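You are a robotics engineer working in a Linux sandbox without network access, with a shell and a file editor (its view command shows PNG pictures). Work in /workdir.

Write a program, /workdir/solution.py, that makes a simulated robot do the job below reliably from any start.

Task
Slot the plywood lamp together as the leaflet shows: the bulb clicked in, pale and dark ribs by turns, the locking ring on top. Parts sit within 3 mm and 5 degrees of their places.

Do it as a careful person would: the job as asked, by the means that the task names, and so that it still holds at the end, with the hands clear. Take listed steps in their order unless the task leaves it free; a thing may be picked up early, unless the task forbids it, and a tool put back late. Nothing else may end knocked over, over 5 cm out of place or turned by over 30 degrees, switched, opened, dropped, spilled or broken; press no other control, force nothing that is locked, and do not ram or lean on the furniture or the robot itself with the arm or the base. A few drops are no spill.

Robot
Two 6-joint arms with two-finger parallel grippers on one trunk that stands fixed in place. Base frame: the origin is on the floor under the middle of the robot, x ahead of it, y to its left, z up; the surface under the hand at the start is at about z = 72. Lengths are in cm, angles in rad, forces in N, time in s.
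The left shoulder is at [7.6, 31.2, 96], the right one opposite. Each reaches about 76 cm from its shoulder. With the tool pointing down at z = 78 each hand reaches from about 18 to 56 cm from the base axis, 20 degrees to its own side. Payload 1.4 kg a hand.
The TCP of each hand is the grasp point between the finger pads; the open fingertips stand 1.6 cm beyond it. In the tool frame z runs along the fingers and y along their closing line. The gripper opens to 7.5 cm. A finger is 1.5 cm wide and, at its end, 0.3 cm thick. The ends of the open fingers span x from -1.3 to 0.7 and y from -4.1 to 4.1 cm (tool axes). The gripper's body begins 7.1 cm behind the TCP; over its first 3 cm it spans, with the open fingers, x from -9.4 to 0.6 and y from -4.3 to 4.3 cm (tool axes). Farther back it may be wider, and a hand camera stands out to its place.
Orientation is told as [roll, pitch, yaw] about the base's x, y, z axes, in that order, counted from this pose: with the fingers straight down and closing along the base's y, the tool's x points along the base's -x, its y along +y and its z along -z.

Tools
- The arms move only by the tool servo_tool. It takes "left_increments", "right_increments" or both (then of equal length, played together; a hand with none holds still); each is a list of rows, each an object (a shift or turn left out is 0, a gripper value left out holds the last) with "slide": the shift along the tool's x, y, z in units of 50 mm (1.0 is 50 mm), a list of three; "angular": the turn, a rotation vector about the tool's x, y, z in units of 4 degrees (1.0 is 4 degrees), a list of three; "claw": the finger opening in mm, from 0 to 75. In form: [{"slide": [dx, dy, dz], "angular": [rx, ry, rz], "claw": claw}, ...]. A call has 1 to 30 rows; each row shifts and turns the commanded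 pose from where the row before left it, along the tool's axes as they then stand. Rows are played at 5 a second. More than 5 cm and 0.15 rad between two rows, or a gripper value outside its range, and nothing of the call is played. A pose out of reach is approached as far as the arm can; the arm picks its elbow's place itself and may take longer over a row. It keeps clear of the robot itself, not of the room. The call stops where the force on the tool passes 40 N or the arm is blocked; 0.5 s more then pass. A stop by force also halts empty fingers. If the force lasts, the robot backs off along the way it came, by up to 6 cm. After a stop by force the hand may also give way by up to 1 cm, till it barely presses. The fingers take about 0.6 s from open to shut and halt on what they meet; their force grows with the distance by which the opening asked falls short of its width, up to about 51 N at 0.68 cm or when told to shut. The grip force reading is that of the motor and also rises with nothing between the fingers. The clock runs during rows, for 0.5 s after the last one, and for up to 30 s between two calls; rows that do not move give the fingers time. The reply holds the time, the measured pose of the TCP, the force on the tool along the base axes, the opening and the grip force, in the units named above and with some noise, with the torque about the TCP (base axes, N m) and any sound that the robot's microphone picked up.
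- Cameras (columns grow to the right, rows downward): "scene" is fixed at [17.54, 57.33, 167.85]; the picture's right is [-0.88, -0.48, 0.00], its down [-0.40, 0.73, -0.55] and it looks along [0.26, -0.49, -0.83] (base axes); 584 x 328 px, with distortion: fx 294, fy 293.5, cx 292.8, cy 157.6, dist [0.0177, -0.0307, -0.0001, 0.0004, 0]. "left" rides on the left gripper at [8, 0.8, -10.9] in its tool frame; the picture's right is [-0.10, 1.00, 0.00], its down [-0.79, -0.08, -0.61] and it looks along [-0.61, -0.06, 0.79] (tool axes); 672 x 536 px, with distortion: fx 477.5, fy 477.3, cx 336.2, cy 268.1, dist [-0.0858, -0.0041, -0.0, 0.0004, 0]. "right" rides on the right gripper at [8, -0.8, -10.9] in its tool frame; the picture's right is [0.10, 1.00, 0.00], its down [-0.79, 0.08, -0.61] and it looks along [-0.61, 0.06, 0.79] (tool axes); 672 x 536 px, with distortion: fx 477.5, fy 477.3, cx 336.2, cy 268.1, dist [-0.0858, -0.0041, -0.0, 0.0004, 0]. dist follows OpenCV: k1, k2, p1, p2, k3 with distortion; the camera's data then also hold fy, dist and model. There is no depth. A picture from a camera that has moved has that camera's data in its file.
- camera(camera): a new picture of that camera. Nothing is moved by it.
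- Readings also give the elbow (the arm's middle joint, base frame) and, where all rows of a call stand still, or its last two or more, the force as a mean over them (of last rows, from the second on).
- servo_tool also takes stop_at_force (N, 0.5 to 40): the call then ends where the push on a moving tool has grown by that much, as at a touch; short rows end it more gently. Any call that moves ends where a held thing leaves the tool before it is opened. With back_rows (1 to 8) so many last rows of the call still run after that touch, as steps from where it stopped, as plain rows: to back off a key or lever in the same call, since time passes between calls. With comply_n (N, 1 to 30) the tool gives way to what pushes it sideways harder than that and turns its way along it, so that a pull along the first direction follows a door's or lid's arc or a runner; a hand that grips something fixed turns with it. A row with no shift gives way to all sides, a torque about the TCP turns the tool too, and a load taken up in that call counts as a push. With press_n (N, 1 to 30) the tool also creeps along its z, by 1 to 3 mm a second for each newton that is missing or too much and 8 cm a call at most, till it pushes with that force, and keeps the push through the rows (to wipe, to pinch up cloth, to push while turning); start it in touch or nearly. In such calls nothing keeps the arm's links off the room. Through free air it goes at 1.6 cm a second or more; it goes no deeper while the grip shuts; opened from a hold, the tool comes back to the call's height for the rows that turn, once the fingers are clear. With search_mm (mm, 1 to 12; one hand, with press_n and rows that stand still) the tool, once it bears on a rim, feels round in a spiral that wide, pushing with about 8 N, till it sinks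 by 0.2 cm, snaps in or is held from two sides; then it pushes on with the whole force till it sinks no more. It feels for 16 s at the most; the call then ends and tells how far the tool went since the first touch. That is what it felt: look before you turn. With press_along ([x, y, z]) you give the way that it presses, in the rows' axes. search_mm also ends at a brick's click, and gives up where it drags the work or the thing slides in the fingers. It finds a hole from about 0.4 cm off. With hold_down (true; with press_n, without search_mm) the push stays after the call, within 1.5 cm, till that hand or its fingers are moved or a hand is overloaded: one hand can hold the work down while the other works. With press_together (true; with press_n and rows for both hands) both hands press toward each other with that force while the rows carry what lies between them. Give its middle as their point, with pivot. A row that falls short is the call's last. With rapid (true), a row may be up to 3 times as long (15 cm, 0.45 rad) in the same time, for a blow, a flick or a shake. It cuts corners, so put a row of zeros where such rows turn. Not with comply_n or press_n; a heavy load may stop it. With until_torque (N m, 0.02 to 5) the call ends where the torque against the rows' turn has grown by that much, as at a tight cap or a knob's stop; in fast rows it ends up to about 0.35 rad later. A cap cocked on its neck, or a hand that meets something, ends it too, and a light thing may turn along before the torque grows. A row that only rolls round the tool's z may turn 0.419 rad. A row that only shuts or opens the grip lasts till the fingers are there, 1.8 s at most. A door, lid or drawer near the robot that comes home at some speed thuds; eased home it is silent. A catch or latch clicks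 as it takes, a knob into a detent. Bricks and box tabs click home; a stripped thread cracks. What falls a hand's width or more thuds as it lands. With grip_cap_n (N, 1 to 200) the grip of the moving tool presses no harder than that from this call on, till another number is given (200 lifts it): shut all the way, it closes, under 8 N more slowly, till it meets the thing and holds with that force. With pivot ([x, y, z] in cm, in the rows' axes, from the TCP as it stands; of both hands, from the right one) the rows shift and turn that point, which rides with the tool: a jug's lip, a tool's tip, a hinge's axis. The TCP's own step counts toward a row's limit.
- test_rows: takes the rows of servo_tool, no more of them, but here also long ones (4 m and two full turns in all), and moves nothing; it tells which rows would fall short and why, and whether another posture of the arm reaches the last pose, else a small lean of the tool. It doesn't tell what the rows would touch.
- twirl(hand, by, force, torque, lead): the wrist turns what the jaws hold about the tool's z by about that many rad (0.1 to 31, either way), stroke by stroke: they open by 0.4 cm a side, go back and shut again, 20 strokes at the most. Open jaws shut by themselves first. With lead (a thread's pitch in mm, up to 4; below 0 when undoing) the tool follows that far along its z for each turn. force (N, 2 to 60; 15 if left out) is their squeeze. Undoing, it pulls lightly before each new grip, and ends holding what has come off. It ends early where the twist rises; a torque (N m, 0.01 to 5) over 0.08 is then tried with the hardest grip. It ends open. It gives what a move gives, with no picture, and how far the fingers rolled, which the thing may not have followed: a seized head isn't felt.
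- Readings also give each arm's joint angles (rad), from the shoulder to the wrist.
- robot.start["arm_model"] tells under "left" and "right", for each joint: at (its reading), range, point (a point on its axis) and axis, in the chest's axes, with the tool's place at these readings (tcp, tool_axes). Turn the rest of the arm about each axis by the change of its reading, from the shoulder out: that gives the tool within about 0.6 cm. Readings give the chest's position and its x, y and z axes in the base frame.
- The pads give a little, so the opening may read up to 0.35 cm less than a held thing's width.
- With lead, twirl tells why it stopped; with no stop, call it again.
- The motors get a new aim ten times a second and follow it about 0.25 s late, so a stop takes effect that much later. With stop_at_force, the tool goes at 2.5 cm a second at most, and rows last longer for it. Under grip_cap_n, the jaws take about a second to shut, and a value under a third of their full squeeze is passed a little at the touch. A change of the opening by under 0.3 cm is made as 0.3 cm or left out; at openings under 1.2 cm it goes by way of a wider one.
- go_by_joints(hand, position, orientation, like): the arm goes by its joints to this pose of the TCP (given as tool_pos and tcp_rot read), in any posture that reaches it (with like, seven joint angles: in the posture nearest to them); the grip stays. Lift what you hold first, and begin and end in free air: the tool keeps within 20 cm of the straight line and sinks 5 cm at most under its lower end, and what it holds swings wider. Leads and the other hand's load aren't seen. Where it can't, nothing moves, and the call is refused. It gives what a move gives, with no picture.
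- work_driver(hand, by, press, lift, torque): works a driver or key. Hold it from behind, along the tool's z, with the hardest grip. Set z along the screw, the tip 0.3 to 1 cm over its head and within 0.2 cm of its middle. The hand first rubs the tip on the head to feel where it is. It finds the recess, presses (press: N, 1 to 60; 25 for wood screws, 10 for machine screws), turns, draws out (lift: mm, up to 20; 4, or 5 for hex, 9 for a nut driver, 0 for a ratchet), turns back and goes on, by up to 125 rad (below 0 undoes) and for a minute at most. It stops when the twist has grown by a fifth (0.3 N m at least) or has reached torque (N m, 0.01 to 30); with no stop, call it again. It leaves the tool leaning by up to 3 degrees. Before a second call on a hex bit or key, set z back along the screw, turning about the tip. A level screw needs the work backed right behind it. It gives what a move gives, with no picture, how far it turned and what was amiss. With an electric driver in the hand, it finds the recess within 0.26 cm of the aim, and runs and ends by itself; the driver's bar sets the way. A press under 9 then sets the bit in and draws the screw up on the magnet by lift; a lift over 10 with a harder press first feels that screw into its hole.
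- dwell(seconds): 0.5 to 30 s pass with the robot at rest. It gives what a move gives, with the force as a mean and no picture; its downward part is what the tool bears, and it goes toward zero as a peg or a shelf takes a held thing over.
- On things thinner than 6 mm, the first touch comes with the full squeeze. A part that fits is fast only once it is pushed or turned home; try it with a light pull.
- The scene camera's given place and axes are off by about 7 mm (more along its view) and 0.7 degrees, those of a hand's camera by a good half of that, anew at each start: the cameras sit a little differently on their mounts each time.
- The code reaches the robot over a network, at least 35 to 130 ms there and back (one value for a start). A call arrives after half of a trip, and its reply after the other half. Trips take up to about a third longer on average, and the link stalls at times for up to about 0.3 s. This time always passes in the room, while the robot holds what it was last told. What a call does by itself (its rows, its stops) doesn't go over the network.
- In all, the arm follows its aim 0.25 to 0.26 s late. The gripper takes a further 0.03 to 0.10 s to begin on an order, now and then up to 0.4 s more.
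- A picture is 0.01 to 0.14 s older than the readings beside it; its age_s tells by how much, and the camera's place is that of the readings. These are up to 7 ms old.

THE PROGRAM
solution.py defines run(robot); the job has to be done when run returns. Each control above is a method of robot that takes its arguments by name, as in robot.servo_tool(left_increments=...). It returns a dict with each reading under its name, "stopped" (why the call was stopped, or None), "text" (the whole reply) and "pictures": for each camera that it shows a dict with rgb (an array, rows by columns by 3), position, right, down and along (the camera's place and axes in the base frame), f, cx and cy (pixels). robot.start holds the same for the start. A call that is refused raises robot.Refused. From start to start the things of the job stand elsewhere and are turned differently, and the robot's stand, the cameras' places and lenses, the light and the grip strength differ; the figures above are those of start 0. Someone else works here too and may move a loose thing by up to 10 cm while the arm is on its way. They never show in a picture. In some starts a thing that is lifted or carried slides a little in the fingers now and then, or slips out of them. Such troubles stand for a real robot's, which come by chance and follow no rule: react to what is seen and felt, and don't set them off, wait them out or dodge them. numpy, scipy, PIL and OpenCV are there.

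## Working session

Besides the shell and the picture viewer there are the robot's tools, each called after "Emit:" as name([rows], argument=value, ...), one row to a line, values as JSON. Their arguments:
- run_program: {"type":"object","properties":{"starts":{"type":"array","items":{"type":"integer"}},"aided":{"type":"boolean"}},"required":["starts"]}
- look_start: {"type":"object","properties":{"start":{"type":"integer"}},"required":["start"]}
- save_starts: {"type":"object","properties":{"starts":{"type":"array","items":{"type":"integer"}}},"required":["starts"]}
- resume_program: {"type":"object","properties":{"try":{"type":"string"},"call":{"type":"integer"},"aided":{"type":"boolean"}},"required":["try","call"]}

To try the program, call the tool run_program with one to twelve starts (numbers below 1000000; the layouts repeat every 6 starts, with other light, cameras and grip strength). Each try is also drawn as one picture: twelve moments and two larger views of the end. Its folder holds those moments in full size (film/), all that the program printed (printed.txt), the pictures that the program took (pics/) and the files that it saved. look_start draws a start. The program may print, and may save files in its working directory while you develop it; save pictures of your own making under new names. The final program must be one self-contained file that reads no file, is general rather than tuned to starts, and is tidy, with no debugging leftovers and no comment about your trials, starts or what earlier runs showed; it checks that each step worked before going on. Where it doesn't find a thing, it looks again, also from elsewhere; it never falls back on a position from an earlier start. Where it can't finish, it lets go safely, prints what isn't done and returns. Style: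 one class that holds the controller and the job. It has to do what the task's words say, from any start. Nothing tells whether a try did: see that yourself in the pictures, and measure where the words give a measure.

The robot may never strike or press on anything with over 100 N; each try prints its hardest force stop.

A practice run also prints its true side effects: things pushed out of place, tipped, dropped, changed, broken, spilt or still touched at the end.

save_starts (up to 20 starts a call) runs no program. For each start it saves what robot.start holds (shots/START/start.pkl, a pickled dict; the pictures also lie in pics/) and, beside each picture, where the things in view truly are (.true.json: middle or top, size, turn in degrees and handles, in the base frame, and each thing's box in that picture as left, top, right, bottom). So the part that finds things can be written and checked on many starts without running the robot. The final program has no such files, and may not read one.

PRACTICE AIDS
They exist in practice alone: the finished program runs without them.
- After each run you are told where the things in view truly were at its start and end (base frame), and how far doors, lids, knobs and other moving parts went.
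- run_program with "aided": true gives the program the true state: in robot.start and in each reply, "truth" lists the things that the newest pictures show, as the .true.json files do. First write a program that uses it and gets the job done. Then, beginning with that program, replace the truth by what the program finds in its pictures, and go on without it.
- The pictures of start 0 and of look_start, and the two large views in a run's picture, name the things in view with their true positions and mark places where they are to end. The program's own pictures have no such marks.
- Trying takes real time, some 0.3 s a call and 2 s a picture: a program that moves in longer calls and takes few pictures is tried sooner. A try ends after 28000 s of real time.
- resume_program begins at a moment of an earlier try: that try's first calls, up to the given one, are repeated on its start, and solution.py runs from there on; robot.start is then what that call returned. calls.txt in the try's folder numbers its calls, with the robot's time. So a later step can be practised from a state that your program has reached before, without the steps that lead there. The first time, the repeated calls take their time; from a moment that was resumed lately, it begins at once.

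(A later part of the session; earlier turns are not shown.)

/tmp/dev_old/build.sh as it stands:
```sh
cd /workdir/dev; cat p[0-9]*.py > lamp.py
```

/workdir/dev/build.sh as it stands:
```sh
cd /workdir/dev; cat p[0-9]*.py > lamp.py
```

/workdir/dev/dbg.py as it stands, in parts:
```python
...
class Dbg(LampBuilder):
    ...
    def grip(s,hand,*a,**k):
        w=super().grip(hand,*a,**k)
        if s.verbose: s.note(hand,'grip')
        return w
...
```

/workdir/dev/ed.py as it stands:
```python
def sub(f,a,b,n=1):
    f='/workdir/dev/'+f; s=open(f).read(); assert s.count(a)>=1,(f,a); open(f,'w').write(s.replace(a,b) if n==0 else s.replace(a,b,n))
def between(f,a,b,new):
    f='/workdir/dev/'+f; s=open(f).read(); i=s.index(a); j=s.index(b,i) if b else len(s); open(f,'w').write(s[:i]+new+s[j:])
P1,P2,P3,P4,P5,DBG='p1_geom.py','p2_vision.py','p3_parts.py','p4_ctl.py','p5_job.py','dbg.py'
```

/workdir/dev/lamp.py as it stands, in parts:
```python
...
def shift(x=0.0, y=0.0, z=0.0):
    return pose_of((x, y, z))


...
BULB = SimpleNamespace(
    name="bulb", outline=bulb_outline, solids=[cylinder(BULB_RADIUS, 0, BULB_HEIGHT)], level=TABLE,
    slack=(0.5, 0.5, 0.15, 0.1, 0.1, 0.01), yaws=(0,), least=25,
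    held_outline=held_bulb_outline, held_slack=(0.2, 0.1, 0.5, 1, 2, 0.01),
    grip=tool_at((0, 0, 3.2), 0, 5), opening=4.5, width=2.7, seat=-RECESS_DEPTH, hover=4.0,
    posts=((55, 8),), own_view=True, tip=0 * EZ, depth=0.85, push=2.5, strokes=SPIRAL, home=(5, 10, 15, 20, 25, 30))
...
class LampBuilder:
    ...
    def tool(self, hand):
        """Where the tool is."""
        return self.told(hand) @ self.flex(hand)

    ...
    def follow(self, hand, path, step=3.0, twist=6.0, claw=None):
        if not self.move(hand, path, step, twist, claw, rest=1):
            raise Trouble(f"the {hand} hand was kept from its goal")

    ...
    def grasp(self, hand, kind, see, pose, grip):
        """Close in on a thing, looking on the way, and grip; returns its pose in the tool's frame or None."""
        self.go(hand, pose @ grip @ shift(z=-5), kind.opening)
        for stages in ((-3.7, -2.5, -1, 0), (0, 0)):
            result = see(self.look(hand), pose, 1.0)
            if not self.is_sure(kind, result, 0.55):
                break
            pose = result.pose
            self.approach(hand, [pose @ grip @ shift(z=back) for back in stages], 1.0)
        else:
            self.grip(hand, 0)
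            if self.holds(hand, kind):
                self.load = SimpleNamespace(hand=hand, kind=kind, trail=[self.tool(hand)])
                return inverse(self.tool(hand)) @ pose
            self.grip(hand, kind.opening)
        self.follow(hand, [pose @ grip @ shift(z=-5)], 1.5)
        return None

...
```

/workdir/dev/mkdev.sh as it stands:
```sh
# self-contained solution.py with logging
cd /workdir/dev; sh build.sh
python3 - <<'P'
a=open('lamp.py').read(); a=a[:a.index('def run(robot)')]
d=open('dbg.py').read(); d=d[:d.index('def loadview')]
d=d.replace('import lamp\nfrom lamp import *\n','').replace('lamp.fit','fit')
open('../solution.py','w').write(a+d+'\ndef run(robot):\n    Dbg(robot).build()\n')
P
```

View /workdir/runs/027_start17/film.png

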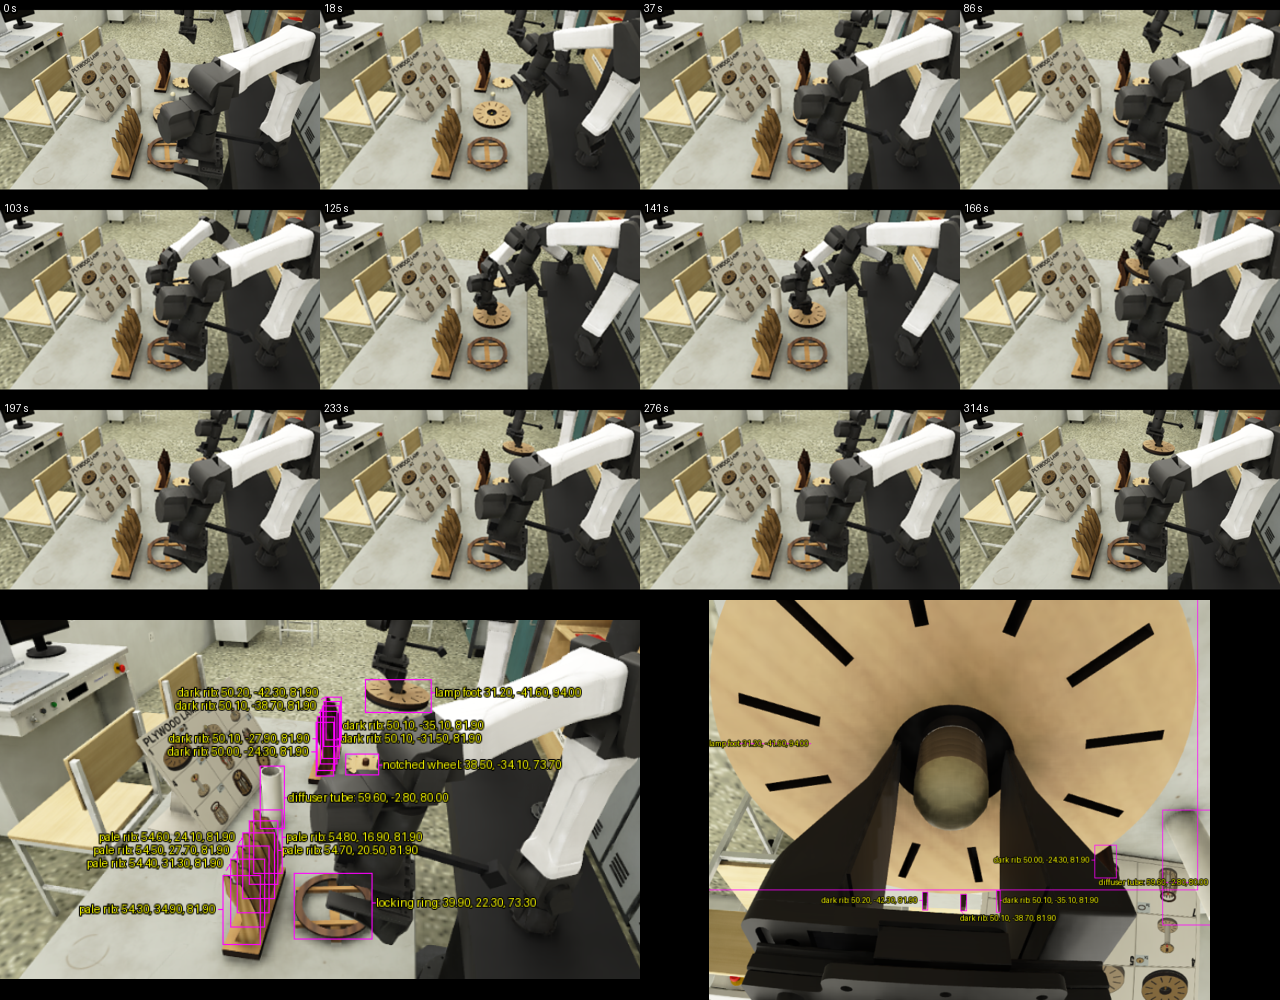

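```bash
cd /workdir/dev; python3 - <<'E'
from ed import *
sub(P5,'''        self.grip(hand, kind.opening)
        self.follow(hand, [self.tool(hand) @ shift(z=-5)], 1.0)''','''        self.grip(hand, 3.4 if kind is BULB else kind.opening)  # beside the bulb the fingers stand in the foot's recess
        self.follow(hand, [self.tool(hand) @ shift(z=-5)], 1.0)''')
E
python3 rep.py 02[4-7] | grep -E "^0|sl (0.[5-9]|[1-9])" | cut -c1-60 | tr '\n' ';' | sed 's/  */ /g'; echo; sec(){ awk "/===== $2 /{f=1;next} /=====/{f=0} f" ../runs/$1/log.txt; }; sec 027_start14 "rib 12" | grep -v "^    >" | cut -c1-170; sec 027_start18 "rib 6" | cut -c1-150
```

```text
024_start3;024_start4;024_start5; rib 5 44 g o s T m 3 sl 0.5 sh 0.68 z 0.01 0.1 0.2 -0.2 ; rib 10 42 g o s T m 3 sl 1.1 sh 0.68 z -0.12 0.1 0.1 -0.2; rib 11 54 g o s T m 3 sl 0.5 sh 0.71 z -0.23 -0.1 -1.2 -4; ring 32 g o s m 3 sl 0.5 sh 0.93 z 16.93 [ 0.05 0.02 ;024_start6;025_start10;025_start11; rib 12 None g o s m 2 sl 1.3 sh 0.47 z 2.00 -0.2 -3.2 T; rib 12 None g o s m 8 sl 0.5 sh 0.66 z 0.24 -0.1 -0.2 -0;025_start12;025_start7; tube 4 69 g o s FT m 3 sl 1.7 sh 0.76 z 16.46 [ 0.05 -0.; rib 8 43 g o s T m 3 sl 0.5 sh 0.67 z -0.06 0.0 -0.8 0.7;025_start8; rib 6 41 g o s T m 3 sl 1.6 sh 0.68 z 0.04 1.1 0.7 -1.2 ; rib 7 43 g o s T m 3 sl 2.0 sh 0.54 z -1.89 -1.1 -0.9 -0;025_start9; bulb 4 None g o s TTTTTTTTT m 11 sl 1.1 sh 0.56 z 0.35 ;026_start11;026_start3;027_start13; rib 7 44 g o s T m 3 sl 1.0 sh 0.69 z -0.15 0.2 1.0 -0.4; rib 12 58 g o s FT m 4 sl 1.3 sh 0.68 z -0.02 0.0 -1.2 -1;027_start14; rib 10 44 g o s T m 3 sl 0.8 sh 0.66 z -0.33 -1.0 -2.2 -0; rib 12 68 g o s T m 7 sl 1.4 sh 0.66 z -0.16 -0.9 -0.2 -0;027_start15;027_start16;027_start17;027_start18;
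   rack 640 [  59.47  -35.31   73.71 -163.11    0.69] 238 0.97
   rack 642 [  59.59  -35.01   73.7  -163.04    0.76] 171 0.94
   rack 647 [  59.63  -35.02   73.7  -163.12    0.81] 139 0.95
  grasp rib 650 yaw 18 [ 0.07  0.03 -0.03  0.02 -0.   -0.01] 0.32
  draw 652 2 calls [-0.2  -0.21  0.08  0.1  -0.06 -0.18] 103 0.92 
   measure rib 656 [ 0.22 -0.02 -1.38 -0.   -2.31  0.  ] 114 0.66 in foot [ 3.04 -0.37  2.16 -0.34 -2.83  0.59] 
   wheel 656 [ 0.06 -0.32 15.33  0.5   0.21 -0.86] 67 0.86 
   locate <lambda> 661 r 1.2 [ 0.18 -0.15 -0.02 -0.01 -0.06 -0.46] 74 0.61
   locate <lambda> 662 r 1.2 [-0.1   0.12 -0.19 -0.35  0.58  0.53] 109 0.66
   measure rib 662 [ 0.06  0.02 -0.05  0.02  0.69  0.01] 89 0.72 in foot [-0.02  0.04  2.58  1.82  1.19  0.15] 
   wheel 662 [-0.84 -0.03 15.45  0.28 -1.95 -0.24] 65 0.88 
   measure rib 665 [ 0.05  0.03 -0.14  0.03 -0.94 -0.02] 113 0.7 in foot [ 2.69 -0.3   2.88  1.23 -1.02 -0.05] 
   wheel 665 [ 0.04 -0.26 15.34  0.5  -0.03 -0.26] 70 0.9 
   locate <lambda> 670 r 1.2 [ 0.11 -0.12 -0.01 -0.02 -0.03 -0.68] 71 0.57
   locate <lambda> 671 r 1.2 [-0.12  0.17 -0.09 -0.03  0.5   0.53] 103 0.64
   measure rib 671 [-0.11 -0.04  0.06 -0.06  0.67  0.05] 88 0.72 in foot [ 0.01 -0.1   2.58  1.07  0.89  0.02] 
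   wheel 671 [-0.84 -0.06 15.34  0.28 -2.55  0.05] 64 0.86 
   measure rib 674 [ 0.07 -0.01  0.07  0.02 -0.79 -0.04] 116 0.72 in foot [ 2.73 -0.34  3.1   0.88 -0.79 -0.22] 
   wheel 674 [ 0.02 -0.25 15.35  0.44 -0.04 -0.21] 70 0.9 
   measure rib 680 [-0.07  0.01 -0.09  0.03  0.39  0.02] 90 0.73 in foot [-0.01  0.04  2.38  1.02  0.91 -0.11] 
   wheel 680 [ 0.09 -0.21 15.28  0.5   0.33 -1.29] 62 0.81 
   seek rib True
   measure rib 694 [-0.03  0.1  -0.09 -0.01  0.1  -0.03] 64 0.76 in foot [-0.08  0.02 -0.16  0.62  0.73 -0.35] 
  swing 4 calls from [ 44.59  -4.49  74.4  -33.32] target [44.22 -4.11 74.4   5.1 ] got [44.96 -4.75 74.4   1.1 ]
   wheel 699 [ 0.03 -0.08 15.23  0.49  0.23 -1.48] 57 0.84 
   wheel 701 [ 0.03 -0.11 15.22  0.37  0.29 -1.38] 57 0.84 
   wheel 703 [ 0.03 -0.08 15.23  0.51  0.12 -0.63] 59 0.84 
  foot [45.06 -4.96 74.4   1.19]
MARK rib12 call 705
   rack 403 [ 60.51  25.03  73.84 168.95   2.01] 197 0.8
   locate  405 r 1.0 [ 0.3  -0.5  -0.22 -0.91 -0.27 -0.05] 109 0.65
   rack 405 [ 60.84  24.45  73.6  168.48   0.79] 112 0.67
   rack 410 [ 60.97  24.22  73.65 167.03   0.1 ] 128 0.92
  grasp rib 413 yaw -13 [ 0.05  0.05  0.03  0.09  0.28 -0.01] 0.32
  draw 415 2 calls [-0.55  0.58 -0.44  1.86  0.63 -1.14] 90 0.93 
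   measure rib 419 [ 0.23 -0.06 -0.15  0.08 -0.42 -0.07] 128 0.71 in foot [ 2.62  0.23  2.79 -0.48 -0.48 -0.14] 
   wheel 419 [-0.03  0.1  15.24 -0.04  0.06  0.69] 122 0.98 
   measure rib 425 [-0.05 -0.01 -0.04 -0.    0.08 -0.02] 123 0.74 in foot [ 0.1  -0.    2.45 -0.65  0.55  0.23] 
   wheel 425 [-0.04  0.09 15.24  0.04  0.07  0.4 ] 111 0.9 
    > 428 before [ 0.01 -0.04  1.6   0.14 -0.38 -0.08] [-0.3, 0.8, 0.3]
    > 429  [-0.3  -0.05  1.33  0.15  0.32  0.18] [-1.2, 0.2, 1.3]
    > 430  [-0.28 -0.02  1.27  0.05  0.54  0.08] [-1.7, 0.1, 3.8]
    > 431  [-0.22  0.49  1.32  0.42  0.39 -0.05] [-0.8, 2.2, 1.9]
    > 432  [-0.39 -0.22  1.29 -0.08  0.68  0.15] [-2.5, -1.0, 1.9]
    > 433  [-0.33  0.01  1.26  0.04  0.64  0.02] [-1.3, 1.5, 4.1]
    > 434  [-0.34 -0.02  1.24  0.11  0.65 -0.  ] [-0.9, 0.8, 3.8]
   seek rib False
   measure rib 437 [ 0.04  0.02  0.02  0.02 -0.1   0.01] 121 0.74 in foot [ 0.14 -0.27  2.11 -0.89 -0.44  0.13] 
    > 440 before [-0.23  0.12  1.9   0.24  0.32 -0.04] [-0.5, 0.2, 0.4]
    > 441  [-0.2   0.11  1.32  0.22  0.45  0.13] [-0.8, 0.4, 2.6]
    > 442  [-0.22  0.13  1.29  0.36  0.58  0.08] [-1.1, 2.0, 4.1]
    > 443  [-0.2   0.76  1.35  0.86  0.78 -0.27] [0.1, 1.9, 0.5]
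    > 444  [-0.34 -0.12  1.33  0.02  0.81  0.28] [-0.7, 0.2, 0.5]
    > 445  [-0.25  0.16  1.29  0.26  0.76  0.26] [-1.0, 0.9, 4.1]
    > 446  [-0.26  0.11  1.26  0.26  0.75  0.16] [-1.8, 0.8, 4.4]
   seek rib False
   measure rib 449 [ 0.   -0.   -0.   -0.06  0.07  0.03] 121 0.73 in foot [ 0.25 -0.01  2.07 -1.08 -0.25  0.38] 
    > 452 before [-0.04  0.02  1.67  0.21 -0.06  0.03] [0.6, -1.0, 0.5]
    > 453  [ 0.07  0.07  1.02 -0.06 -0.15 -0.2 ] [2.6, -2.8, -0.4]
    > 454  [ 0.09  0.07  0.58 -0.03  0.02 -0.36] [-0.2, -1.1, 0.9]
   seek rib True
    > 455  [-0.17 -0.02 -0.05  0.09  0.06 -0.37] [0.8, -1.5, 0.5]
    > 456  [-0.19 -0.01 -0.15  0.02  0.08 -0.39] [-0.5, 0.8, 4.5]
    > 457  [-0.23  0.01 -0.2  -0.1   0.12 -0.29] [0.4, 0.7, 2.8]
    > 458  [-0.04 -0.09 -0.03 -0.33 -0.27 -0.26] [0.1, 0.2, 0.0]
   measure rib 460 [-0.02 -0.01 -0.01  0.04 -0.05  0.01] 102 0.79 in foot [ 0.   -0.01  0.02 -0.43  0.38 -0.27] 
    > 462  [-0.04  0.08 -0.11  0.25  0.15  0.04] [-3.0, 0.8, 2.1]
    > 463  [ 0.04  0.06 -0.02  0.18 -0.07  0.05] [-0.8, 1.1, 0.8]
  swing 4 calls from [45.05 -3.15 74.4  64.06] target [44.  -2.  74.4 28. ] got [44.48 -1.89 74.4  28.63]
   wheel 465 [ 0.06  0.1  15.23 -0.29  0.28  2.57] 92 0.92 
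   wheel 467 [ 0.06  0.11 15.25 -0.26  0.3   2.53] 93 0.94 
   wheel 469 [ 0.01  0.05 15.24 -0.11  0.11  0.61] 90 0.89 
  foot [44.72 -1.65 74.4  29.06]
MARK rib6 call 471
```

```bash
cd /workdir/dev; grep -h "locate outline" ../runs/027*/log.txt | cut -c1-120; grep -h "draw" ../runs/027*/log.txt | awk '{print $NF}' | sort | uniq -c | tr '\n' ' '; grep -h "locate <lambda>" ../runs/027_start1[3-68]/log.txt | awk '{print $NF}' | sort | uniq -c | tr '\n' ' '; sh mkdev.sh
```

```text
      1 0.2       1 0.24       1 0.3       2 0.34       2 0.35       1 0.36       2 0.37       1 0.38       1 0.4       1 0.42       1 0.45       1 0.46       1 0.49       1 0.51       1 0.54       1 0.57       1 0.58       2 0.62       1 0.63       2 0.66       1 0.68       1 0.69       1 0.7       4 0.71       2 0.72       1 0.73       1 0.74       1 0.79       2 0.81       1 0.83       3 0.84       2 0.87       3 0.91       4 0.92       6 0.93       2 0.94       2 0.57       1 0.59       1 0.61       1 0.64       1 0.66 
```

Emit:
run_program(starts=[19,20,21,22,23,24,25,26,27,28,29,30], aided=false)

```text
start 19: the program ran to its end; ended at 1112 s after 800 calls; force stops 0; side effects: none; picture: runs/028_start19/film.png
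truly, at the start (base frame, cm): lamp foot middle [42.8, -1.0, 73.2], turned -86.0 degrees; diffuser tube middle [62.9, -3.8, 80.0], turned -103.0 degrees; notched wheel middle [34.6, -29.9, 73.7], turned -59.0 degrees; pale rib middle [53.6, 30.5, 81.9], turned -156.0 degrees; pale rib middle [55.1, 27.2, 81.9], turned -156.0 degrees; pale rib middle [56.6, 23.9, 81.9], turned -156.0 degrees; pale rib middle [58.1, 20.6, 81.9], turned -156.0 degrees; pale rib middle [59.6, 17.4, 81.9], turned -156.0 degrees; pale rib middle [61.0, 14.1, 81.9], turned -156.0 degrees; dark rib middle [51.0, -25.6, 81.9], turned -179.0 degrees; dark rib middle [51.1, -29.2, 81.9], turned -179.0 degrees; dark rib middle [51.2, -32.8, 81.9], turned -179.0 degrees; dark rib middle [51.3, -36.4, 81.9], turned -179.0 degrees; dark rib middle [51.3, -40.0, 81.9], turned -179.0 degrees; dark rib middle [51.4, -43.6, 81.9], turned -179.0 degrees; locking ring middle [37.2, 22.1, 73.3], turned -102.0 degrees
truly, at the end (base frame, cm): lamp foot middle [43.8, -1.6, 73.2], turned -87.0 degrees; diffuser tube middle [43.8, -1.6, 81.0], turned -95.0 degrees; pale rib middle [43.5, 6.1, 82.4], turned 92.0 degrees; pale rib middle [50.3, 2.6, 82.4], turned 32.0 degrees; pale rib middle [50.6, -5.2, 82.5], turned -28.0 degrees; pale rib middle [44.1, -9.3, 82.5], turned -88.0 degrees; pale rib middle [37.3, -5.7, 82.5], turned -148.0 degrees; pale rib middle [36.9, 2.0, 82.4], turned 152.0 degrees; dark rib middle [36.1, -1.9, 82.5], turned -178.0 degrees; dark rib middle [47.4, 5.3, 82.5], turned 62.0 degrees; dark rib middle [47.9, -8.1, 82.5], turned -58.0 degrees; dark rib middle [40.3, -8.4, 82.5], turned -117.0 degrees; locking ring middle [43.8, -1.6, 90.5], turned -63.0 degrees; rib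 block middle [51.5, -34.6, 72.9], turned -89.0 degrees; ring rest middle [37.2, 22.1, 72.5], turned -102.0 degrees; rib block middle [57.3, 22.8, 72.9], turned -66.0 degrees
tube: the right hand was kept from its goal
The lamp is built.

start 20: the program ran to its end; ended at 1084 s after 764 calls; force stops 0; side effects: none; picture: runs/028_start20/film.png
truly, at the start (base frame, cm): lamp foot middle [43.5, -2.8, 73.2], turned -83.0 degrees; diffuser tube middle [58.9, -13.8, 80.0], turned -105.0 degrees; notched wheel middle [37.0, -30.2, 73.7], turned -76.0 degrees; pale rib middle [52.9, 31.2, 81.9], turned -161.0 degrees; pale rib middle [54.1, 27.8, 81.9], turned -161.0 degrees; pale rib middle [55.3, 24.4, 81.9], turned -161.0 degrees; pale rib middle [56.5, 20.9, 81.9], turned -161.0 degrees; pale rib middle [57.6, 17.5, 81.9], turned -161.0 degrees; pale rib middle [58.8, 14.1, 81.9], turned -161.0 degrees; dark rib middle [50.6, -27.1, 81.9], turned -162.0 degrees; dark rib middle [51.7, -30.5, 81.9], turned -162.0 degrees; dark rib middle [52.8, -33.9, 81.9], turned -162.0 degrees; dark rib middle [53.9, -37.3, 81.9], turned -162.0 degrees; dark rib middle [55.0, -40.8, 81.9], turned -162.0 degrees; dark rib middle [56.1, -44.2, 81.9], turned -162.0 degrees; locking ring middle [37.5, 23.8, 73.3], turned -94.0 degrees
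truly, at the end (base frame, cm): lamp foot middle [45.1, -4.0, 73.2], turned -86.0 degrees; diffuser tube middle [45.0, -4.0, 81.0], turned -101.0 degrees; notched wheel middle [45.1, -4.0, 89.9], turned -58.0 degrees; pale rib middle [44.7, 3.8, 82.5], turned 94.0 degrees; pale rib middle [51.6, 0.2, 82.5], turned 33.0 degrees; pale rib middle [51.9, -7.5, 82.5], turned -26.0 degrees; pale rib middle [45.5, -11.7, 82.5], turned -87.0 degrees; pale rib middle [38.6, -8.2, 82.5], turned -147.0 degrees; pale rib middle [38.2, -0.5, 82.5], turned 153.0 degrees; dark rib middle [37.4, -4.4, 82.5], turned -177.0 degrees; dark rib middle [40.9, 2.5, 82.5], turned 123.0 degrees; dark rib middle [48.7, 2.9, 82.5], turned 63.0 degrees; dark rib middle [52.8, -3.6, 82.5], turned 4.0 degrees; dark rib middle [49.3, -10.5, 82.5], turned -57.0 degrees; dark rib middle [41.5, -10.9, 82.5], turned -116.0 degrees; locking ring middle [45.0, -3.9, 90.5], turned -28.0 degrees
The lamp is built.

start 21: the program ran to its end; ended at 1087 s after 788 calls; force stops 0; side effects: none; picture: runs/028_start21/film.png
truly, at the start (base frame, cm): lamp foot middle [39.6, -4.5, 73.2], turned -92.0 degrees; diffuser tube middle [56.6, -9.0, 80.0], turned -60.0 degrees; notched wheel middle [37.9, -30.1, 73.7], turned -91.0 degrees; pale rib middle [53.7, 33.8, 81.9], turned 175.0 degrees; pale rib middle [53.5, 30.3, 81.9], turned 175.0 degrees; pale rib middle [53.2, 26.7, 81.9], turned 175.0 degrees; pale rib middle [52.9, 23.1, 81.9], turned 175.0 degrees; pale rib middle [52.6, 19.5, 81.9], turned 175.0 degrees; pale rib middle [52.3, 15.9, 81.9], turned 175.0 degrees; dark rib middle [49.7, -20.3, 81.9], turned -175.0 degrees; dark rib middle [50.0, -23.9, 81.9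], turned -175.0 degrees; dark rib middle [50.3, -27.5, 81.9], turned -175.0 degrees; dark rib middle [50.7, -31.1, 81.9], turned -175.0 degrees; dark rib middle [51.0, -34.7, 81.9], turned -175.0 degrees; dark rib middle [51.4, -38.2, 81.9], turned -175.0 degrees; locking ring middle [38.2, 24.6, 73.3], turned -91.0 degrees
truly, at the end (base frame, cm): lamp foot middle [40.7, -5.2, 73.2], turned -92.0 degrees; diffuser tube middle [40.7, -5.2, 81.0], turned -33.0 degrees; notched wheel middle [40.7, -5.3, 89.9], turned -63.0 degrees; pale rib middle [41.1, 2.5, 82.4], turned 87.0 degrees; pale rib middle [47.6, -1.7, 82.5], turned 27.0 degrees; pale rib middle [47.2, -9.4, 82.5], turned -33.0 degrees; pale rib middle [40.3, -12.9, 82.5], turned -93.0 degrees; pale rib middle [33.9, -8.8, 82.5], turned -153.0 degrees; pale rib middle [34.2, -1.0, 82.4], turned 147.0 degrees; dark rib middle [33.0, -4.9, 82.5], turned 177.0 degrees; dark rib middle [44.9, 1.3, 82.4], turned 57.0 degrees; dark rib middle [48.4, -5.6, 82.5], turned -3.0 degrees; dark rib middle [44.2, -12.1, 82.5], turned -63.0 degrees; dark rib middle [36.5, -11.7, 82.5], turned -123.0 degrees; locking ring middle [40.7, -5.2, 90.5], turned -62.0 degrees; ring rest middle [38.2, 24.6, 72.5], turned -91.0 degrees
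The lamp is built.

start 22: the program ran to its end; ended at 1154 s after 780 calls; force stops 0; side effects: none; picture: runs/028_start22/film.png
truly, at the start (base frame, cm): lamp foot middle [43.3, -3.1, 73.2], turned -104.0 degrees; diffuser tube middle [61.4, -14.8, 80.0], turned -124.0 degrees; notched wheel middle [35.2, -29.4, 73.7], turned -87.0 degrees; pale rib middle [52.7, 33.1, 81.9], turned -171.0 degrees; pale rib middle [53.3, 29.6, 81.9], turned -171.0 degrees; pale rib middle [53.8, 26.0, 81.9], turned -171.0 degrees; pale rib middle [54.4, 22.5, 81.9], turned -171.0 degrees; pale rib middle [55.0, 18.9, 81.9], turned -171.0 degrees; pale rib middle [55.6, 15.4, 81.9], turned -171.0 degrees; dark rib middle [50.1, -24.8, 81.9], turned -177.0 degrees; dark rib middle [50.3, -28.4, 81.9], turned -177.0 degrees; dark rib middle [50.5, -32.0, 81.9], turned -177.0 degrees; dark rib middle [50.6, -35.6, 81.9], turned -177.0 degrees; dark rib middle [50.8, -39.1, 81.9], turned -177.0 degrees; dark rib middle [51.0, -42.7, 81.9], turned -177.0 degrees; locking ring middle [35.8, 20.5, 73.3], turned -83.0 degrees
truly, at the end (base frame, cm): lamp foot middle [44.3, -3.9, 73.2], turned -105.0 degrees; diffuser tube middle [44.3, -3.9, 81.0], turned -84.0 degrees; notched wheel middle [44.3, -3.9, 89.9], turned -47.0 degrees; pale rib middle [46.4, 3.6, 82.5], turned 74.0 degrees; pale rib middle [51.8, -2.0, 82.5], turned 14.0 degrees; pale rib middle [49.6, -9.5, 82.5], turned -46.0 degrees; pale rib middle [42.1, -11.3, 82.5], turned -106.0 degrees; pale rib middle [36.8, -5.8, 82.5], turned -166.0 degrees; dark rib middle [36.9, -1.7, 82.5], turned 164.0 degrees; dark rib middle [42.4, 3.6, 82.5], turned 104.0 degrees; dark rib middle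 [49.9, 1.4, 82.5], turned 44.0 degrees; dark rib middle [51.7, -6.1, 82.5], turned -16.0 degrees; dark rib middle [46.1, -11.4, 82.5], turned -76.0 degrees; dark rib middle [38.7, -9.3, 82.5], turned -135.0 degrees; locking ring middle [44.4, -3.8, 90.5], turned -39.0 degrees; rib block middle [51.3, -33.7, 72.9], turned -87.0 degrees
The lamp is built.

start 23: the program ran to its end; ended at 1109 s after 758 calls; force stops 0; side effects: none; picture: runs/028_start23/film.png
truly, at the start (base frame, cm): lamp foot middle [41.2, -2.1, 73.2], turned -101.0 degrees; diffuser tube middle [59.6, -2.8, 80.0], turned -73.0 degrees; notched wheel middle [38.5, -34.1, 73.7], turned -84.0 degrees; pale rib middle [54.4, 31.3, 81.9], turned -179.0 degrees; pale rib middle [54.5, 27.7, 81.9], turned -179.0 degrees; pale rib middle [54.6, 24.1, 81.9], turned -179.0 degrees; pale rib middle [54.7, 20.5, 81.9], turned -179.0 degrees; pale rib middle [54.8, 16.9, 81.9], turned -179.0 degrees; dark rib middle [50.0, -24.3, 81.9], turned -180.0 degrees; dark rib middle [50.0, -27.9, 81.9], turned -180.0 degrees; dark rib middle [50.1, -31.5, 81.9], turned -180.0 degrees; dark rib middle [50.1, -35.1, 81.9], turned -180.0 degrees; dark rib middle [50.1, -38.7, 81.9], turned -180.0 degrees; dark rib middle [50.1, -42.3, 81.9], turned -180.0 degrees; locking ring middle [39.9, 22.3, 73.3], turned -78.0 degrees; lamp bulb middle [42.6, -16.9, 74.3], turned -73.0 degrees
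truly, at the end (base frame, cm): lamp foot middle [42.9, -2.8, 73.2], turned -104.0 degrees; diffuser tube middle [42.9, -2.8, 81.0], turned -59.0 degrees; notched wheel middle [42.9, -2.9, 89.9], turned -46.0 degrees; pale rib middle [44.9, 4.7, 82.4], turned 75.0 degrees; pale rib middle [50.4, -0.8, 82.5], turned 16.0 degrees; pale rib middle [48.4, -8.3, 82.5], turned -45.0 degrees; pale rib middle [40.9, -10.3, 82.5], turned -105.0 degrees; pale rib middle [35.5, -4.9, 82.5], turned -165.0 degrees; pale rib middle [37.4, 2.6, 82.4], turned 135.0 degrees; dark rib middle [35.4, -0.9, 82.4], turned 165.0 degrees; dark rib middle [40.9, 4.7, 82.4], turned 105.0 degrees; dark rib middle [48.4, 2.6, 82.5], turned 45.0 degrees; dark rib middle [50.4, -4.8, 82.5], turned -15.0 degrees; dark rib middle [44.9, -10.3, 82.5], turned -75.0 degrees; dark rib middle [37.5, -8.3, 82.5], turned -135.0 degrees; locking ring middle [42.9, -2.8, 90.5], turned -43.0 degrees
The lamp is built.

start 24: the program ran to its end; ended at 1101 s after 755 calls; force stops 0; side effects: none; picture: runs/028_start24/film.png
truly, at the start (base frame, cm): lamp foot middle [43.8, -4.6, 73.2], turned -92.0 degrees; diffuser tube middle [62.9, -6.5, 80.0], turned -101.0 degrees; notched wheel middle [36.1, -30.0, 73.7], turned -76.0 degrees; pale rib middle [56.8, 34.2, 81.9], turned 167.0 degrees; pale rib middle [56.0, 30.7, 81.9], turned 167.0 degrees; pale rib middle [55.1, 27.2, 81.9], turned 167.0 degrees; pale rib middle [54.3, 23.7, 81.9], turned 167.0 degrees; pale rib middle [53.5, 20.2, 81.9], turned 167.0 degrees; pale rib middle [52.7, 16.7, 81.9], turned 167.0 degrees; dark rib middle [51.6, -22.4, 81.9], turned -172.0 degrees; dark rib middle [52.1, -25.9,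 81.9], turned -172.0 degrees; dark rib middle [52.7, -29.5, 81.9], turned -172.0 degrees; dark rib middle [53.2, -33.1, 81.9], turned -172.0 degrees; dark rib middle [53.7, -36.6, 81.9], turned -172.0 degrees; dark rib middle [54.2, -40.2, 81.9], turned -172.0 degrees; locking ring middle [34.5, 20.8, 73.3], turned -83.0 degrees
truly, at the end (base frame, cm): lamp foot middle [44.5, -5.3, 73.2], turned -96.0 degrees; diffuser tube middle [44.5, -5.3, 81.0], turned -107.0 degrees; notched wheel middle [44.5, -5.4, 89.9], turned -37.0 degrees; pale rib middle [45.4, 2.4, 82.4], turned 84.0 degrees; pale rib middle [51.6, -2.2, 82.5], turned 24.0 degrees; pale rib middle [50.8, -9.9, 82.5], turned -36.0 degrees; pale rib middle [43.7, -13.1, 82.5], turned -96.0 degrees; pale rib middle [37.5, -8.5, 82.4], turned -156.0 degrees; pale rib middle [38.3, -0.8, 82.4], turned 144.0 degrees; dark rib middle [36.8, -4.5, 82.4], turned 174.0 degrees; dark rib middle [41.4, 1.7, 82.4], turned 115.0 degrees; dark rib middle [49.1, 1.0, 82.5], turned 53.0 degrees; dark rib middle [52.2, -6.2, 82.5], turned -6.0 degrees; dark rib middle [47.6, -12.4, 82.5], turned -66.0 degrees; dark rib middle [40.0, -11.6, 82.4], turned -126.0 degrees; locking ring middle [44.5, -5.3, 90.5], turned -30.0 degrees
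The lamp is built.

start 25: the program ran to its end; ended at 1076 s after 757 calls; force stops 0; side effects: none; picture: runs/028_start25/film.png
truly, at the start (base frame, cm): lamp foot middle [42.8, -1.0, 73.2], turned -86.0 degrees; diffuser tube middle [62.9, -3.8, 80.0], turned -103.0 degrees; notched wheel middle [34.6, -29.9, 73.7], turned -59.0 degrees; pale rib middle [53.6, 30.5, 81.9], turned -156.0 degrees; pale rib middle [55.1, 27.2, 81.9], turned -156.0 degrees; pale rib middle [56.6, 23.9, 81.9], turned -156.0 degrees; pale rib middle [58.1, 20.6, 81.9], turned -156.0 degrees; pale rib middle [59.6, 17.4, 81.9], turned -156.0 degrees; pale rib middle [61.0, 14.1, 81.9], turned -156.0 degrees; dark rib middle [51.0, -25.6, 81.9], turned -179.0 degrees; dark rib middle [51.1, -29.2, 81.9], turned -179.0 degrees; dark rib middle [51.2, -32.8, 81.9], turned -179.0 degrees; dark rib middle [51.3, -36.4, 81.9], turned -179.0 degrees; dark rib middle [51.3, -40.0, 81.9], turned -179.0 degrees; dark rib middle [51.4, -43.6, 81.9], turned -179.0 degrees; locking ring middle [37.2, 22.1, 73.3], turned -102.0 degrees
truly, at the end (base frame, cm): lamp foot middle [44.3, -1.5, 73.2], turned -88.0 degrees; diffuser tube middle [44.3, -1.5, 81.0], turned -101.0 degrees; notched wheel middle [44.3, -1.5, 89.9], turned -28.0 degrees; pale rib middle [44.0, 6.3, 82.4], turned 92.0 degrees; pale rib middle [50.9, 2.6, 82.5], turned 32.0 degrees; pale rib middle [51.1, -5.1, 82.4], turned -28.0 degrees; pale rib middle [44.5, -9.2, 82.4], turned -88.0 degrees; pale rib middle [37.7, -5.6, 82.4], turned -148.0 degrees; pale rib middle [37.5, 2.1, 82.4], turned 152.0 degrees; dark rib middle [36.6, -1.8, 82.4], turned -178.0 degrees; dark rib middle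 [40.2, 5.1, 82.4], turned 122.0 degrees; dark rib middle [47.9, 5.4, 82.4], turned 62.0 degrees; dark rib middle [52.0, -1.2, 82.4], turned 2.0 degrees; dark rib middle [48.4, -8.1, 82.4], turned -58.0 degrees; dark rib middle [40.7, -8.3, 82.4], turned -117.0 degrees; locking ring middle [44.4, -1.4, 90.5], turned -65.0 degrees
The lamp is built.

start 26: the program ran to its end; ended at 1116 s after 771 calls; force stops 0; side effects: none; picture: runs/028_start26/film.png
truly, at the start (base frame, cm): lamp foot middle [43.5, -2.8, 73.2], turned -83.0 degrees; diffuser tube middle [58.9, -13.8, 80.0], turned -105.0 degrees; notched wheel middle [37.0, -30.2, 73.7], turned -76.0 degrees; pale rib middle [52.9, 31.2, 81.9], turned -161.0 degrees; pale rib middle [54.1, 27.8, 81.9], turned -161.0 degrees; pale rib middle [55.3, 24.4, 81.9], turned -161.0 degrees; pale rib middle [56.5, 20.9, 81.9], turned -161.0 degrees; pale rib middle [57.6, 17.5, 81.9], turned -161.0 degrees; pale rib middle [58.8, 14.1, 81.9], turned -161.0 degrees; dark rib middle [50.6, -27.1, 81.9], turned -162.0 degrees; dark rib middle [51.7, -30.5, 81.9], turned -162.0 degrees; dark rib middle [52.8, -33.9, 81.9], turned -162.0 degrees; dark rib middle [53.9, -37.3, 81.9], turned -162.0 degrees; dark rib middle [55.0, -40.8, 81.9], turned -162.0 degrees; dark rib middle [56.1, -44.2, 81.9], turned -162.0 degrees; locking ring middle [37.5, 23.8, 73.3], turned -94.0 degrees
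truly, at the end (base frame, cm): lamp foot middle [44.6, -3.6, 73.2], turned -86.0 degrees; diffuser tube middle [44.5, -3.6, 81.0], turned -102.0 degrees; notched wheel middle [44.6, -3.5, 89.9], turned -57.0 degrees; pale rib middle [44.1, 4.1, 82.5], turned 93.0 degrees; pale rib middle [51.0, 0.7, 82.4], turned 33.0 degrees; pale rib middle [51.5, -7.0, 82.4], turned -27.0 degrees; pale rib middle [45.1, -11.3, 82.4], turned -86.0 degrees; pale rib middle [38.2, -7.9, 82.5], turned -146.0 degrees; pale rib middle [37.7, -0.2, 82.5], turned 153.0 degrees; dark rib middle [36.9, -4.1, 82.5], turned -176.0 degrees; dark rib middle [40.3, 2.9, 82.5], turned 123.0 degrees; dark rib middle [52.3, -3.1, 82.4], turned 3.0 degrees; dark rib middle [48.9, -10.0, 82.4], turned -56.0 degrees; dark rib middle [41.2, -10.5, 82.4], turned -115.0 degrees; locking ring middle [44.5, -3.5, 90.5], turned -26.0 degrees; ring rest middle [37.4, 23.8, 72.5], turned -94.0 degrees
The lamp is built.

start 27: the program ran to its end; ended at 1118 s after 773 calls; force stops 0; side effects: none; picture: runs/028_start27/film.png
truly, at the start (base frame, cm): lamp foot middle [39.6, -4.5, 73.2], turned -92.0 degrees; diffuser tube middle [56.6, -9.0, 80.0], turned -60.0 degrees; notched wheel middle [37.9, -30.1, 73.7], turned -91.0 degrees; pale rib middle [53.7, 33.8, 81.9], turned 175.0 degrees; pale rib middle [53.5, 30.3, 81.9], turned 175.0 degrees; pale rib middle [53.2, 26.7, 81.9], turned 175.0 degrees; pale rib middle [52.9, 23.1, 81.9], turned 175.0 degrees; pale rib middle [52.6, 19.5, 81.9], turned 175.0 degrees; pale rib middle [52.3, 15.9, 81.9], turned 175.0 degrees; dark rib middle [49.7, -20.3, 81.9], turned -175.0 degrees; dark rib middle [50.0, -23.9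, 81.9], turned -175.0 degrees; dark rib middle [50.3, -27.5, 81.9], turned -175.0 degrees; dark rib middle [50.7, -31.1, 81.9], turned -175.0 degrees; dark rib middle [51.0, -34.7, 81.9], turned -175.0 degrees; dark rib middle [51.4, -38.2, 81.9], turned -175.0 degrees; locking ring middle [38.2, 24.6, 73.3], turned -91.0 degrees
truly, at the end (base frame, cm): lamp foot middle [41.1, -5.3, 73.2], turned -94.0 degrees; diffuser tube middle [41.0, -5.3, 81.0], turned -36.0 degrees; notched wheel middle [41.1, -5.3, 89.9], turned -65.0 degrees; pale rib middle [47.4, -9.7, 82.4], turned -34.0 degrees; pale rib middle [40.5, -13.0, 82.5], turned -95.0 degrees; pale rib middle [34.1, -8.6, 82.4], turned -155.0 degrees; pale rib middle [34.7, -0.9, 82.4], turned 145.0 degrees; dark rib middle [33.4, -4.7, 82.4], turned 175.0 degrees; dark rib middle [48.7, -5.9, 82.4], turned -4.0 degrees; dark rib middle [44.4, -12.3, 82.5], turned -64.0 degrees; dark rib middle [36.7, -11.7, 82.4], turned -125.0 degrees; locking ring middle [41.1, -5.2, 90.5], turned -34.0 degrees; ring rest middle [38.2, 24.6, 72.5], turned -91.0 degrees; rib block middle [50.9, -29.2, 72.9], turned -85.0 degrees; rib block middle [52.9, 24.9, 72.9], turned -94.0 degrees
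rib 7: the lamp's foot is not to be seen
The lamp is built.

start 28: the program ran to its end; ended at 1114 s after 771 calls; force stops 0; side effects: none; picture: runs/028_start28/film.png
truly, at the start (base frame, cm): lamp foot middle [43.3, -3.1, 73.2], turned -104.0 degrees; diffuser tube middle [61.4, -14.8, 80.0], turned -124.0 degrees; notched wheel middle [35.2, -29.4, 73.7], turned -87.0 degrees; pale rib middle [52.7, 33.1, 81.9], turned -171.0 degrees; pale rib middle [53.3, 29.6, 81.9], turned -171.0 degrees; pale rib middle [53.8, 26.0, 81.9], turned -171.0 degrees; pale rib middle [54.4, 22.5, 81.9], turned -171.0 degrees; pale rib middle [55.0, 18.9, 81.9], turned -171.0 degrees; pale rib middle [55.6, 15.4, 81.9], turned -171.0 degrees; dark rib middle [50.1, -24.8, 81.9], turned -177.0 degrees; dark rib middle [50.3, -28.4, 81.9], turned -177.0 degrees; dark rib middle [50.5, -32.0, 81.9], turned -177.0 degrees; dark rib middle [50.6, -35.6, 81.9], turned -177.0 degrees; dark rib middle [50.8, -39.1, 81.9], turned -177.0 degrees; dark rib middle [51.0, -42.7, 81.9], turned -177.0 degrees; locking ring middle [35.8, 20.5, 73.3], turned -83.0 degrees
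truly, at the end (base frame, cm): lamp foot middle [44.6, -3.7, 73.2], turned -106.0 degrees; diffuser tube middle [44.6, -3.6, 81.0], turned -82.0 degrees; notched wheel middle [44.6, -3.7, 89.9], turned -48.0 degrees; pale rib middle [46.9, 3.7, 82.5], turned 73.0 degrees; pale rib middle [52.1, -1.9, 82.5], turned 13.0 degrees; pale rib middle [49.9, -9.3, 82.5], turned -47.0 degrees; pale rib middle [42.3, -11.1, 82.5], turned -107.0 degrees; pale rib middle [37.1, -5.4, 82.5], turned -167.0 degrees; pale rib middle [39.3, 2.0, 82.5], turned 133.0 degrees; dark rib middle [37.2, -1.4, 82.5], turned 163.0 degrees; dark rib middle [42.8, 3.9, 82.5], turned 103.0 degrees; dark rib middle [50.3, 1.6, 82.5], turned 43.0 degrees; dark rib middle [52.0, -5.9, 82.5], turned -17.0 degrees; dark rib middle [46.4, -11.2, 82.5], turned -77.0 degrees; dark rib middle [39.0, -8.9, 82.5], turned -136.0 degrees; locking ring middle [44.7, -3.6, 90.5], turned -38.0 degrees
The lamp is built.

start 29: the program ran to its end; ended at 1029 s after 752 calls; force stops 0; side effects: none; picture: runs/028_start29/film.png
truly, at the start (base frame, cm): lamp foot middle [41.2, -2.1, 73.2], turned -101.0 degrees; diffuser tube middle [59.6, -2.8, 80.0], turned -73.0 degrees; notched wheel middle [38.5, -34.1, 73.7], turned -84.0 degrees; pale rib middle [54.3, 34.9, 81.9], turned -179.0 degrees; pale rib middle [54.4, 31.3, 81.9], turned -179.0 degrees; pale rib middle [54.5, 27.7, 81.9], turned -179.0 degrees; pale rib middle [54.6, 24.1, 81.9], turned -179.0 degrees; pale rib middle [54.7, 20.5, 81.9], turned -179.0 degrees; pale rib middle [54.8, 16.9, 81.9], turned -179.0 degrees; dark rib middle [50.0, -24.3, 81.9], turned -180.0 degrees; dark rib middle [50.0, -27.9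, 81.9], turned -180.0 degrees; dark rib middle [50.1, -31.5, 81.9], turned -180.0 degrees; dark rib middle [50.1, -35.1, 81.9], turned -180.0 degrees; dark rib middle [50.1, -38.7, 81.9], turned -180.0 degrees; dark rib middle [50.1, -42.3, 81.9], turned -180.0 degrees; locking ring middle [39.9, 22.3, 73.3], turned -78.0 degrees
truly, at the end (base frame, cm): lamp foot middle [42.7, -2.1, 73.2], turned -103.0 degrees; diffuser tube middle [42.6, -2.1, 81.0], turned -57.0 degrees; pale rib middle [44.4, 5.4, 82.4], turned 77.0 degrees; pale rib middle [50.1, 0.1, 82.5], turned 17.0 degrees; pale rib middle [48.3, -7.4, 82.4], turned -43.0 degrees; pale rib middle [41.0, -9.6, 82.5], turned -103.0 degrees; pale rib middle [35.3, -4.4, 82.4], turned -163.0 degrees; pale rib middle [37.0, 3.2, 82.4], turned 137.0 degrees; dark rib middle [35.1, -0.4, 82.4], turned 167.0 degrees; dark rib middle [40.4, 5.3, 82.4], turned 107.0 degrees; dark rib middle [48.0, 3.5, 82.5], turned 47.0 degrees; dark rib middle [50.2, -3.8, 82.4], turned -13.0 degrees; dark rib middle [44.9, -9.5, 82.5], turned -73.0 degrees; dark rib middle [37.4, -7.8, 82.4], turned -133.0 degrees; locking ring middle [42.7, -2.2, 90.5], turned -41.0 degrees; rib block middle [50.0, -32.5, 72.9], turned -91.0 degrees
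The lamp is built.

start 30: the program ran to its end; ended at 1093 s after 761 calls; force stops 0; side effects: none; picture: runs/028_start30/film.png
truly, at the start (base frame, cm): lamp foot middle [43.8, -4.6, 73.2], turned -92.0 degrees; diffuser tube middle [62.9, -6.5, 80.0], turned -101.0 degrees; notched wheel middle [36.1, -30.0, 73.7], turned -76.0 degrees; pale rib middle [56.8, 34.2, 81.9], turned 167.0 degrees; pale rib middle [56.0, 30.7, 81.9], turned 167.0 degrees; pale rib middle [55.1, 27.2, 81.9], turned 167.0 degrees; pale rib middle [54.3, 23.7, 81.9], turned 167.0 degrees; pale rib middle [53.5, 20.2, 81.9], turned 167.0 degrees; pale rib middle [52.7, 16.7, 81.9], turned 167.0 degrees; dark rib middle [51.6, -22.4, 81.9], turned -172.0 degrees; dark rib middle [52.1, -25.9, 81.9], turned -172.0 degrees; dark rib middle [52.7, -29.5, 81.9], turned -172.0 degrees; dark rib middle [53.2, -33.1, 81.9], turned -172.0 degrees; dark rib middle [53.7, -36.6, 81.9], turned -172.0 degrees; dark rib middle [54.2, -40.2, 81.9], turned -172.0 degrees; locking ring middle [34.5, 20.8, 73.3], turned -83.0 degrees
truly, at the end (base frame, cm): lamp foot middle [45.1, -5.8, 73.2], turned -96.0 degrees; diffuser tube middle [45.1, -5.8, 81.0], turned -105.0 degrees; notched wheel middle [45.0, -5.9, 89.9], turned -37.0 degrees; pale rib middle [45.9, 1.9, 82.5], turned 84.0 degrees; pale rib middle [52.2, -2.7, 82.5], turned 24.0 degrees; pale rib middle [51.3, -10.4, 82.5], turned -36.0 degrees; pale rib middle [44.2, -13.5, 82.5], turned -96.0 degrees; pale rib middle [38.0, -8.9, 82.5], turned -156.0 degrees; pale rib middle [38.8, -1.3, 82.5], turned 144.0 degrees; dark rib middle [37.4, -5.0, 82.5], turned 174.0 degrees; dark rib middle [41.9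, 1.2, 82.5], turned 114.0 degrees; dark rib middle [49.7, 0.3, 82.5], turned 53.0 degrees; dark rib middle [52.7, -6.7, 82.5], turned -5.0 degrees; dark rib middle [48.2, -12.9, 82.5], turned -66.0 degrees; dark rib middle [40.5, -12.1, 82.5], turned -125.0 degrees; locking ring middle [45.1, -5.8, 90.5], turned -28.0 degrees
rib 8: the lamp's foot is not to be seen
The lamp is built.
```

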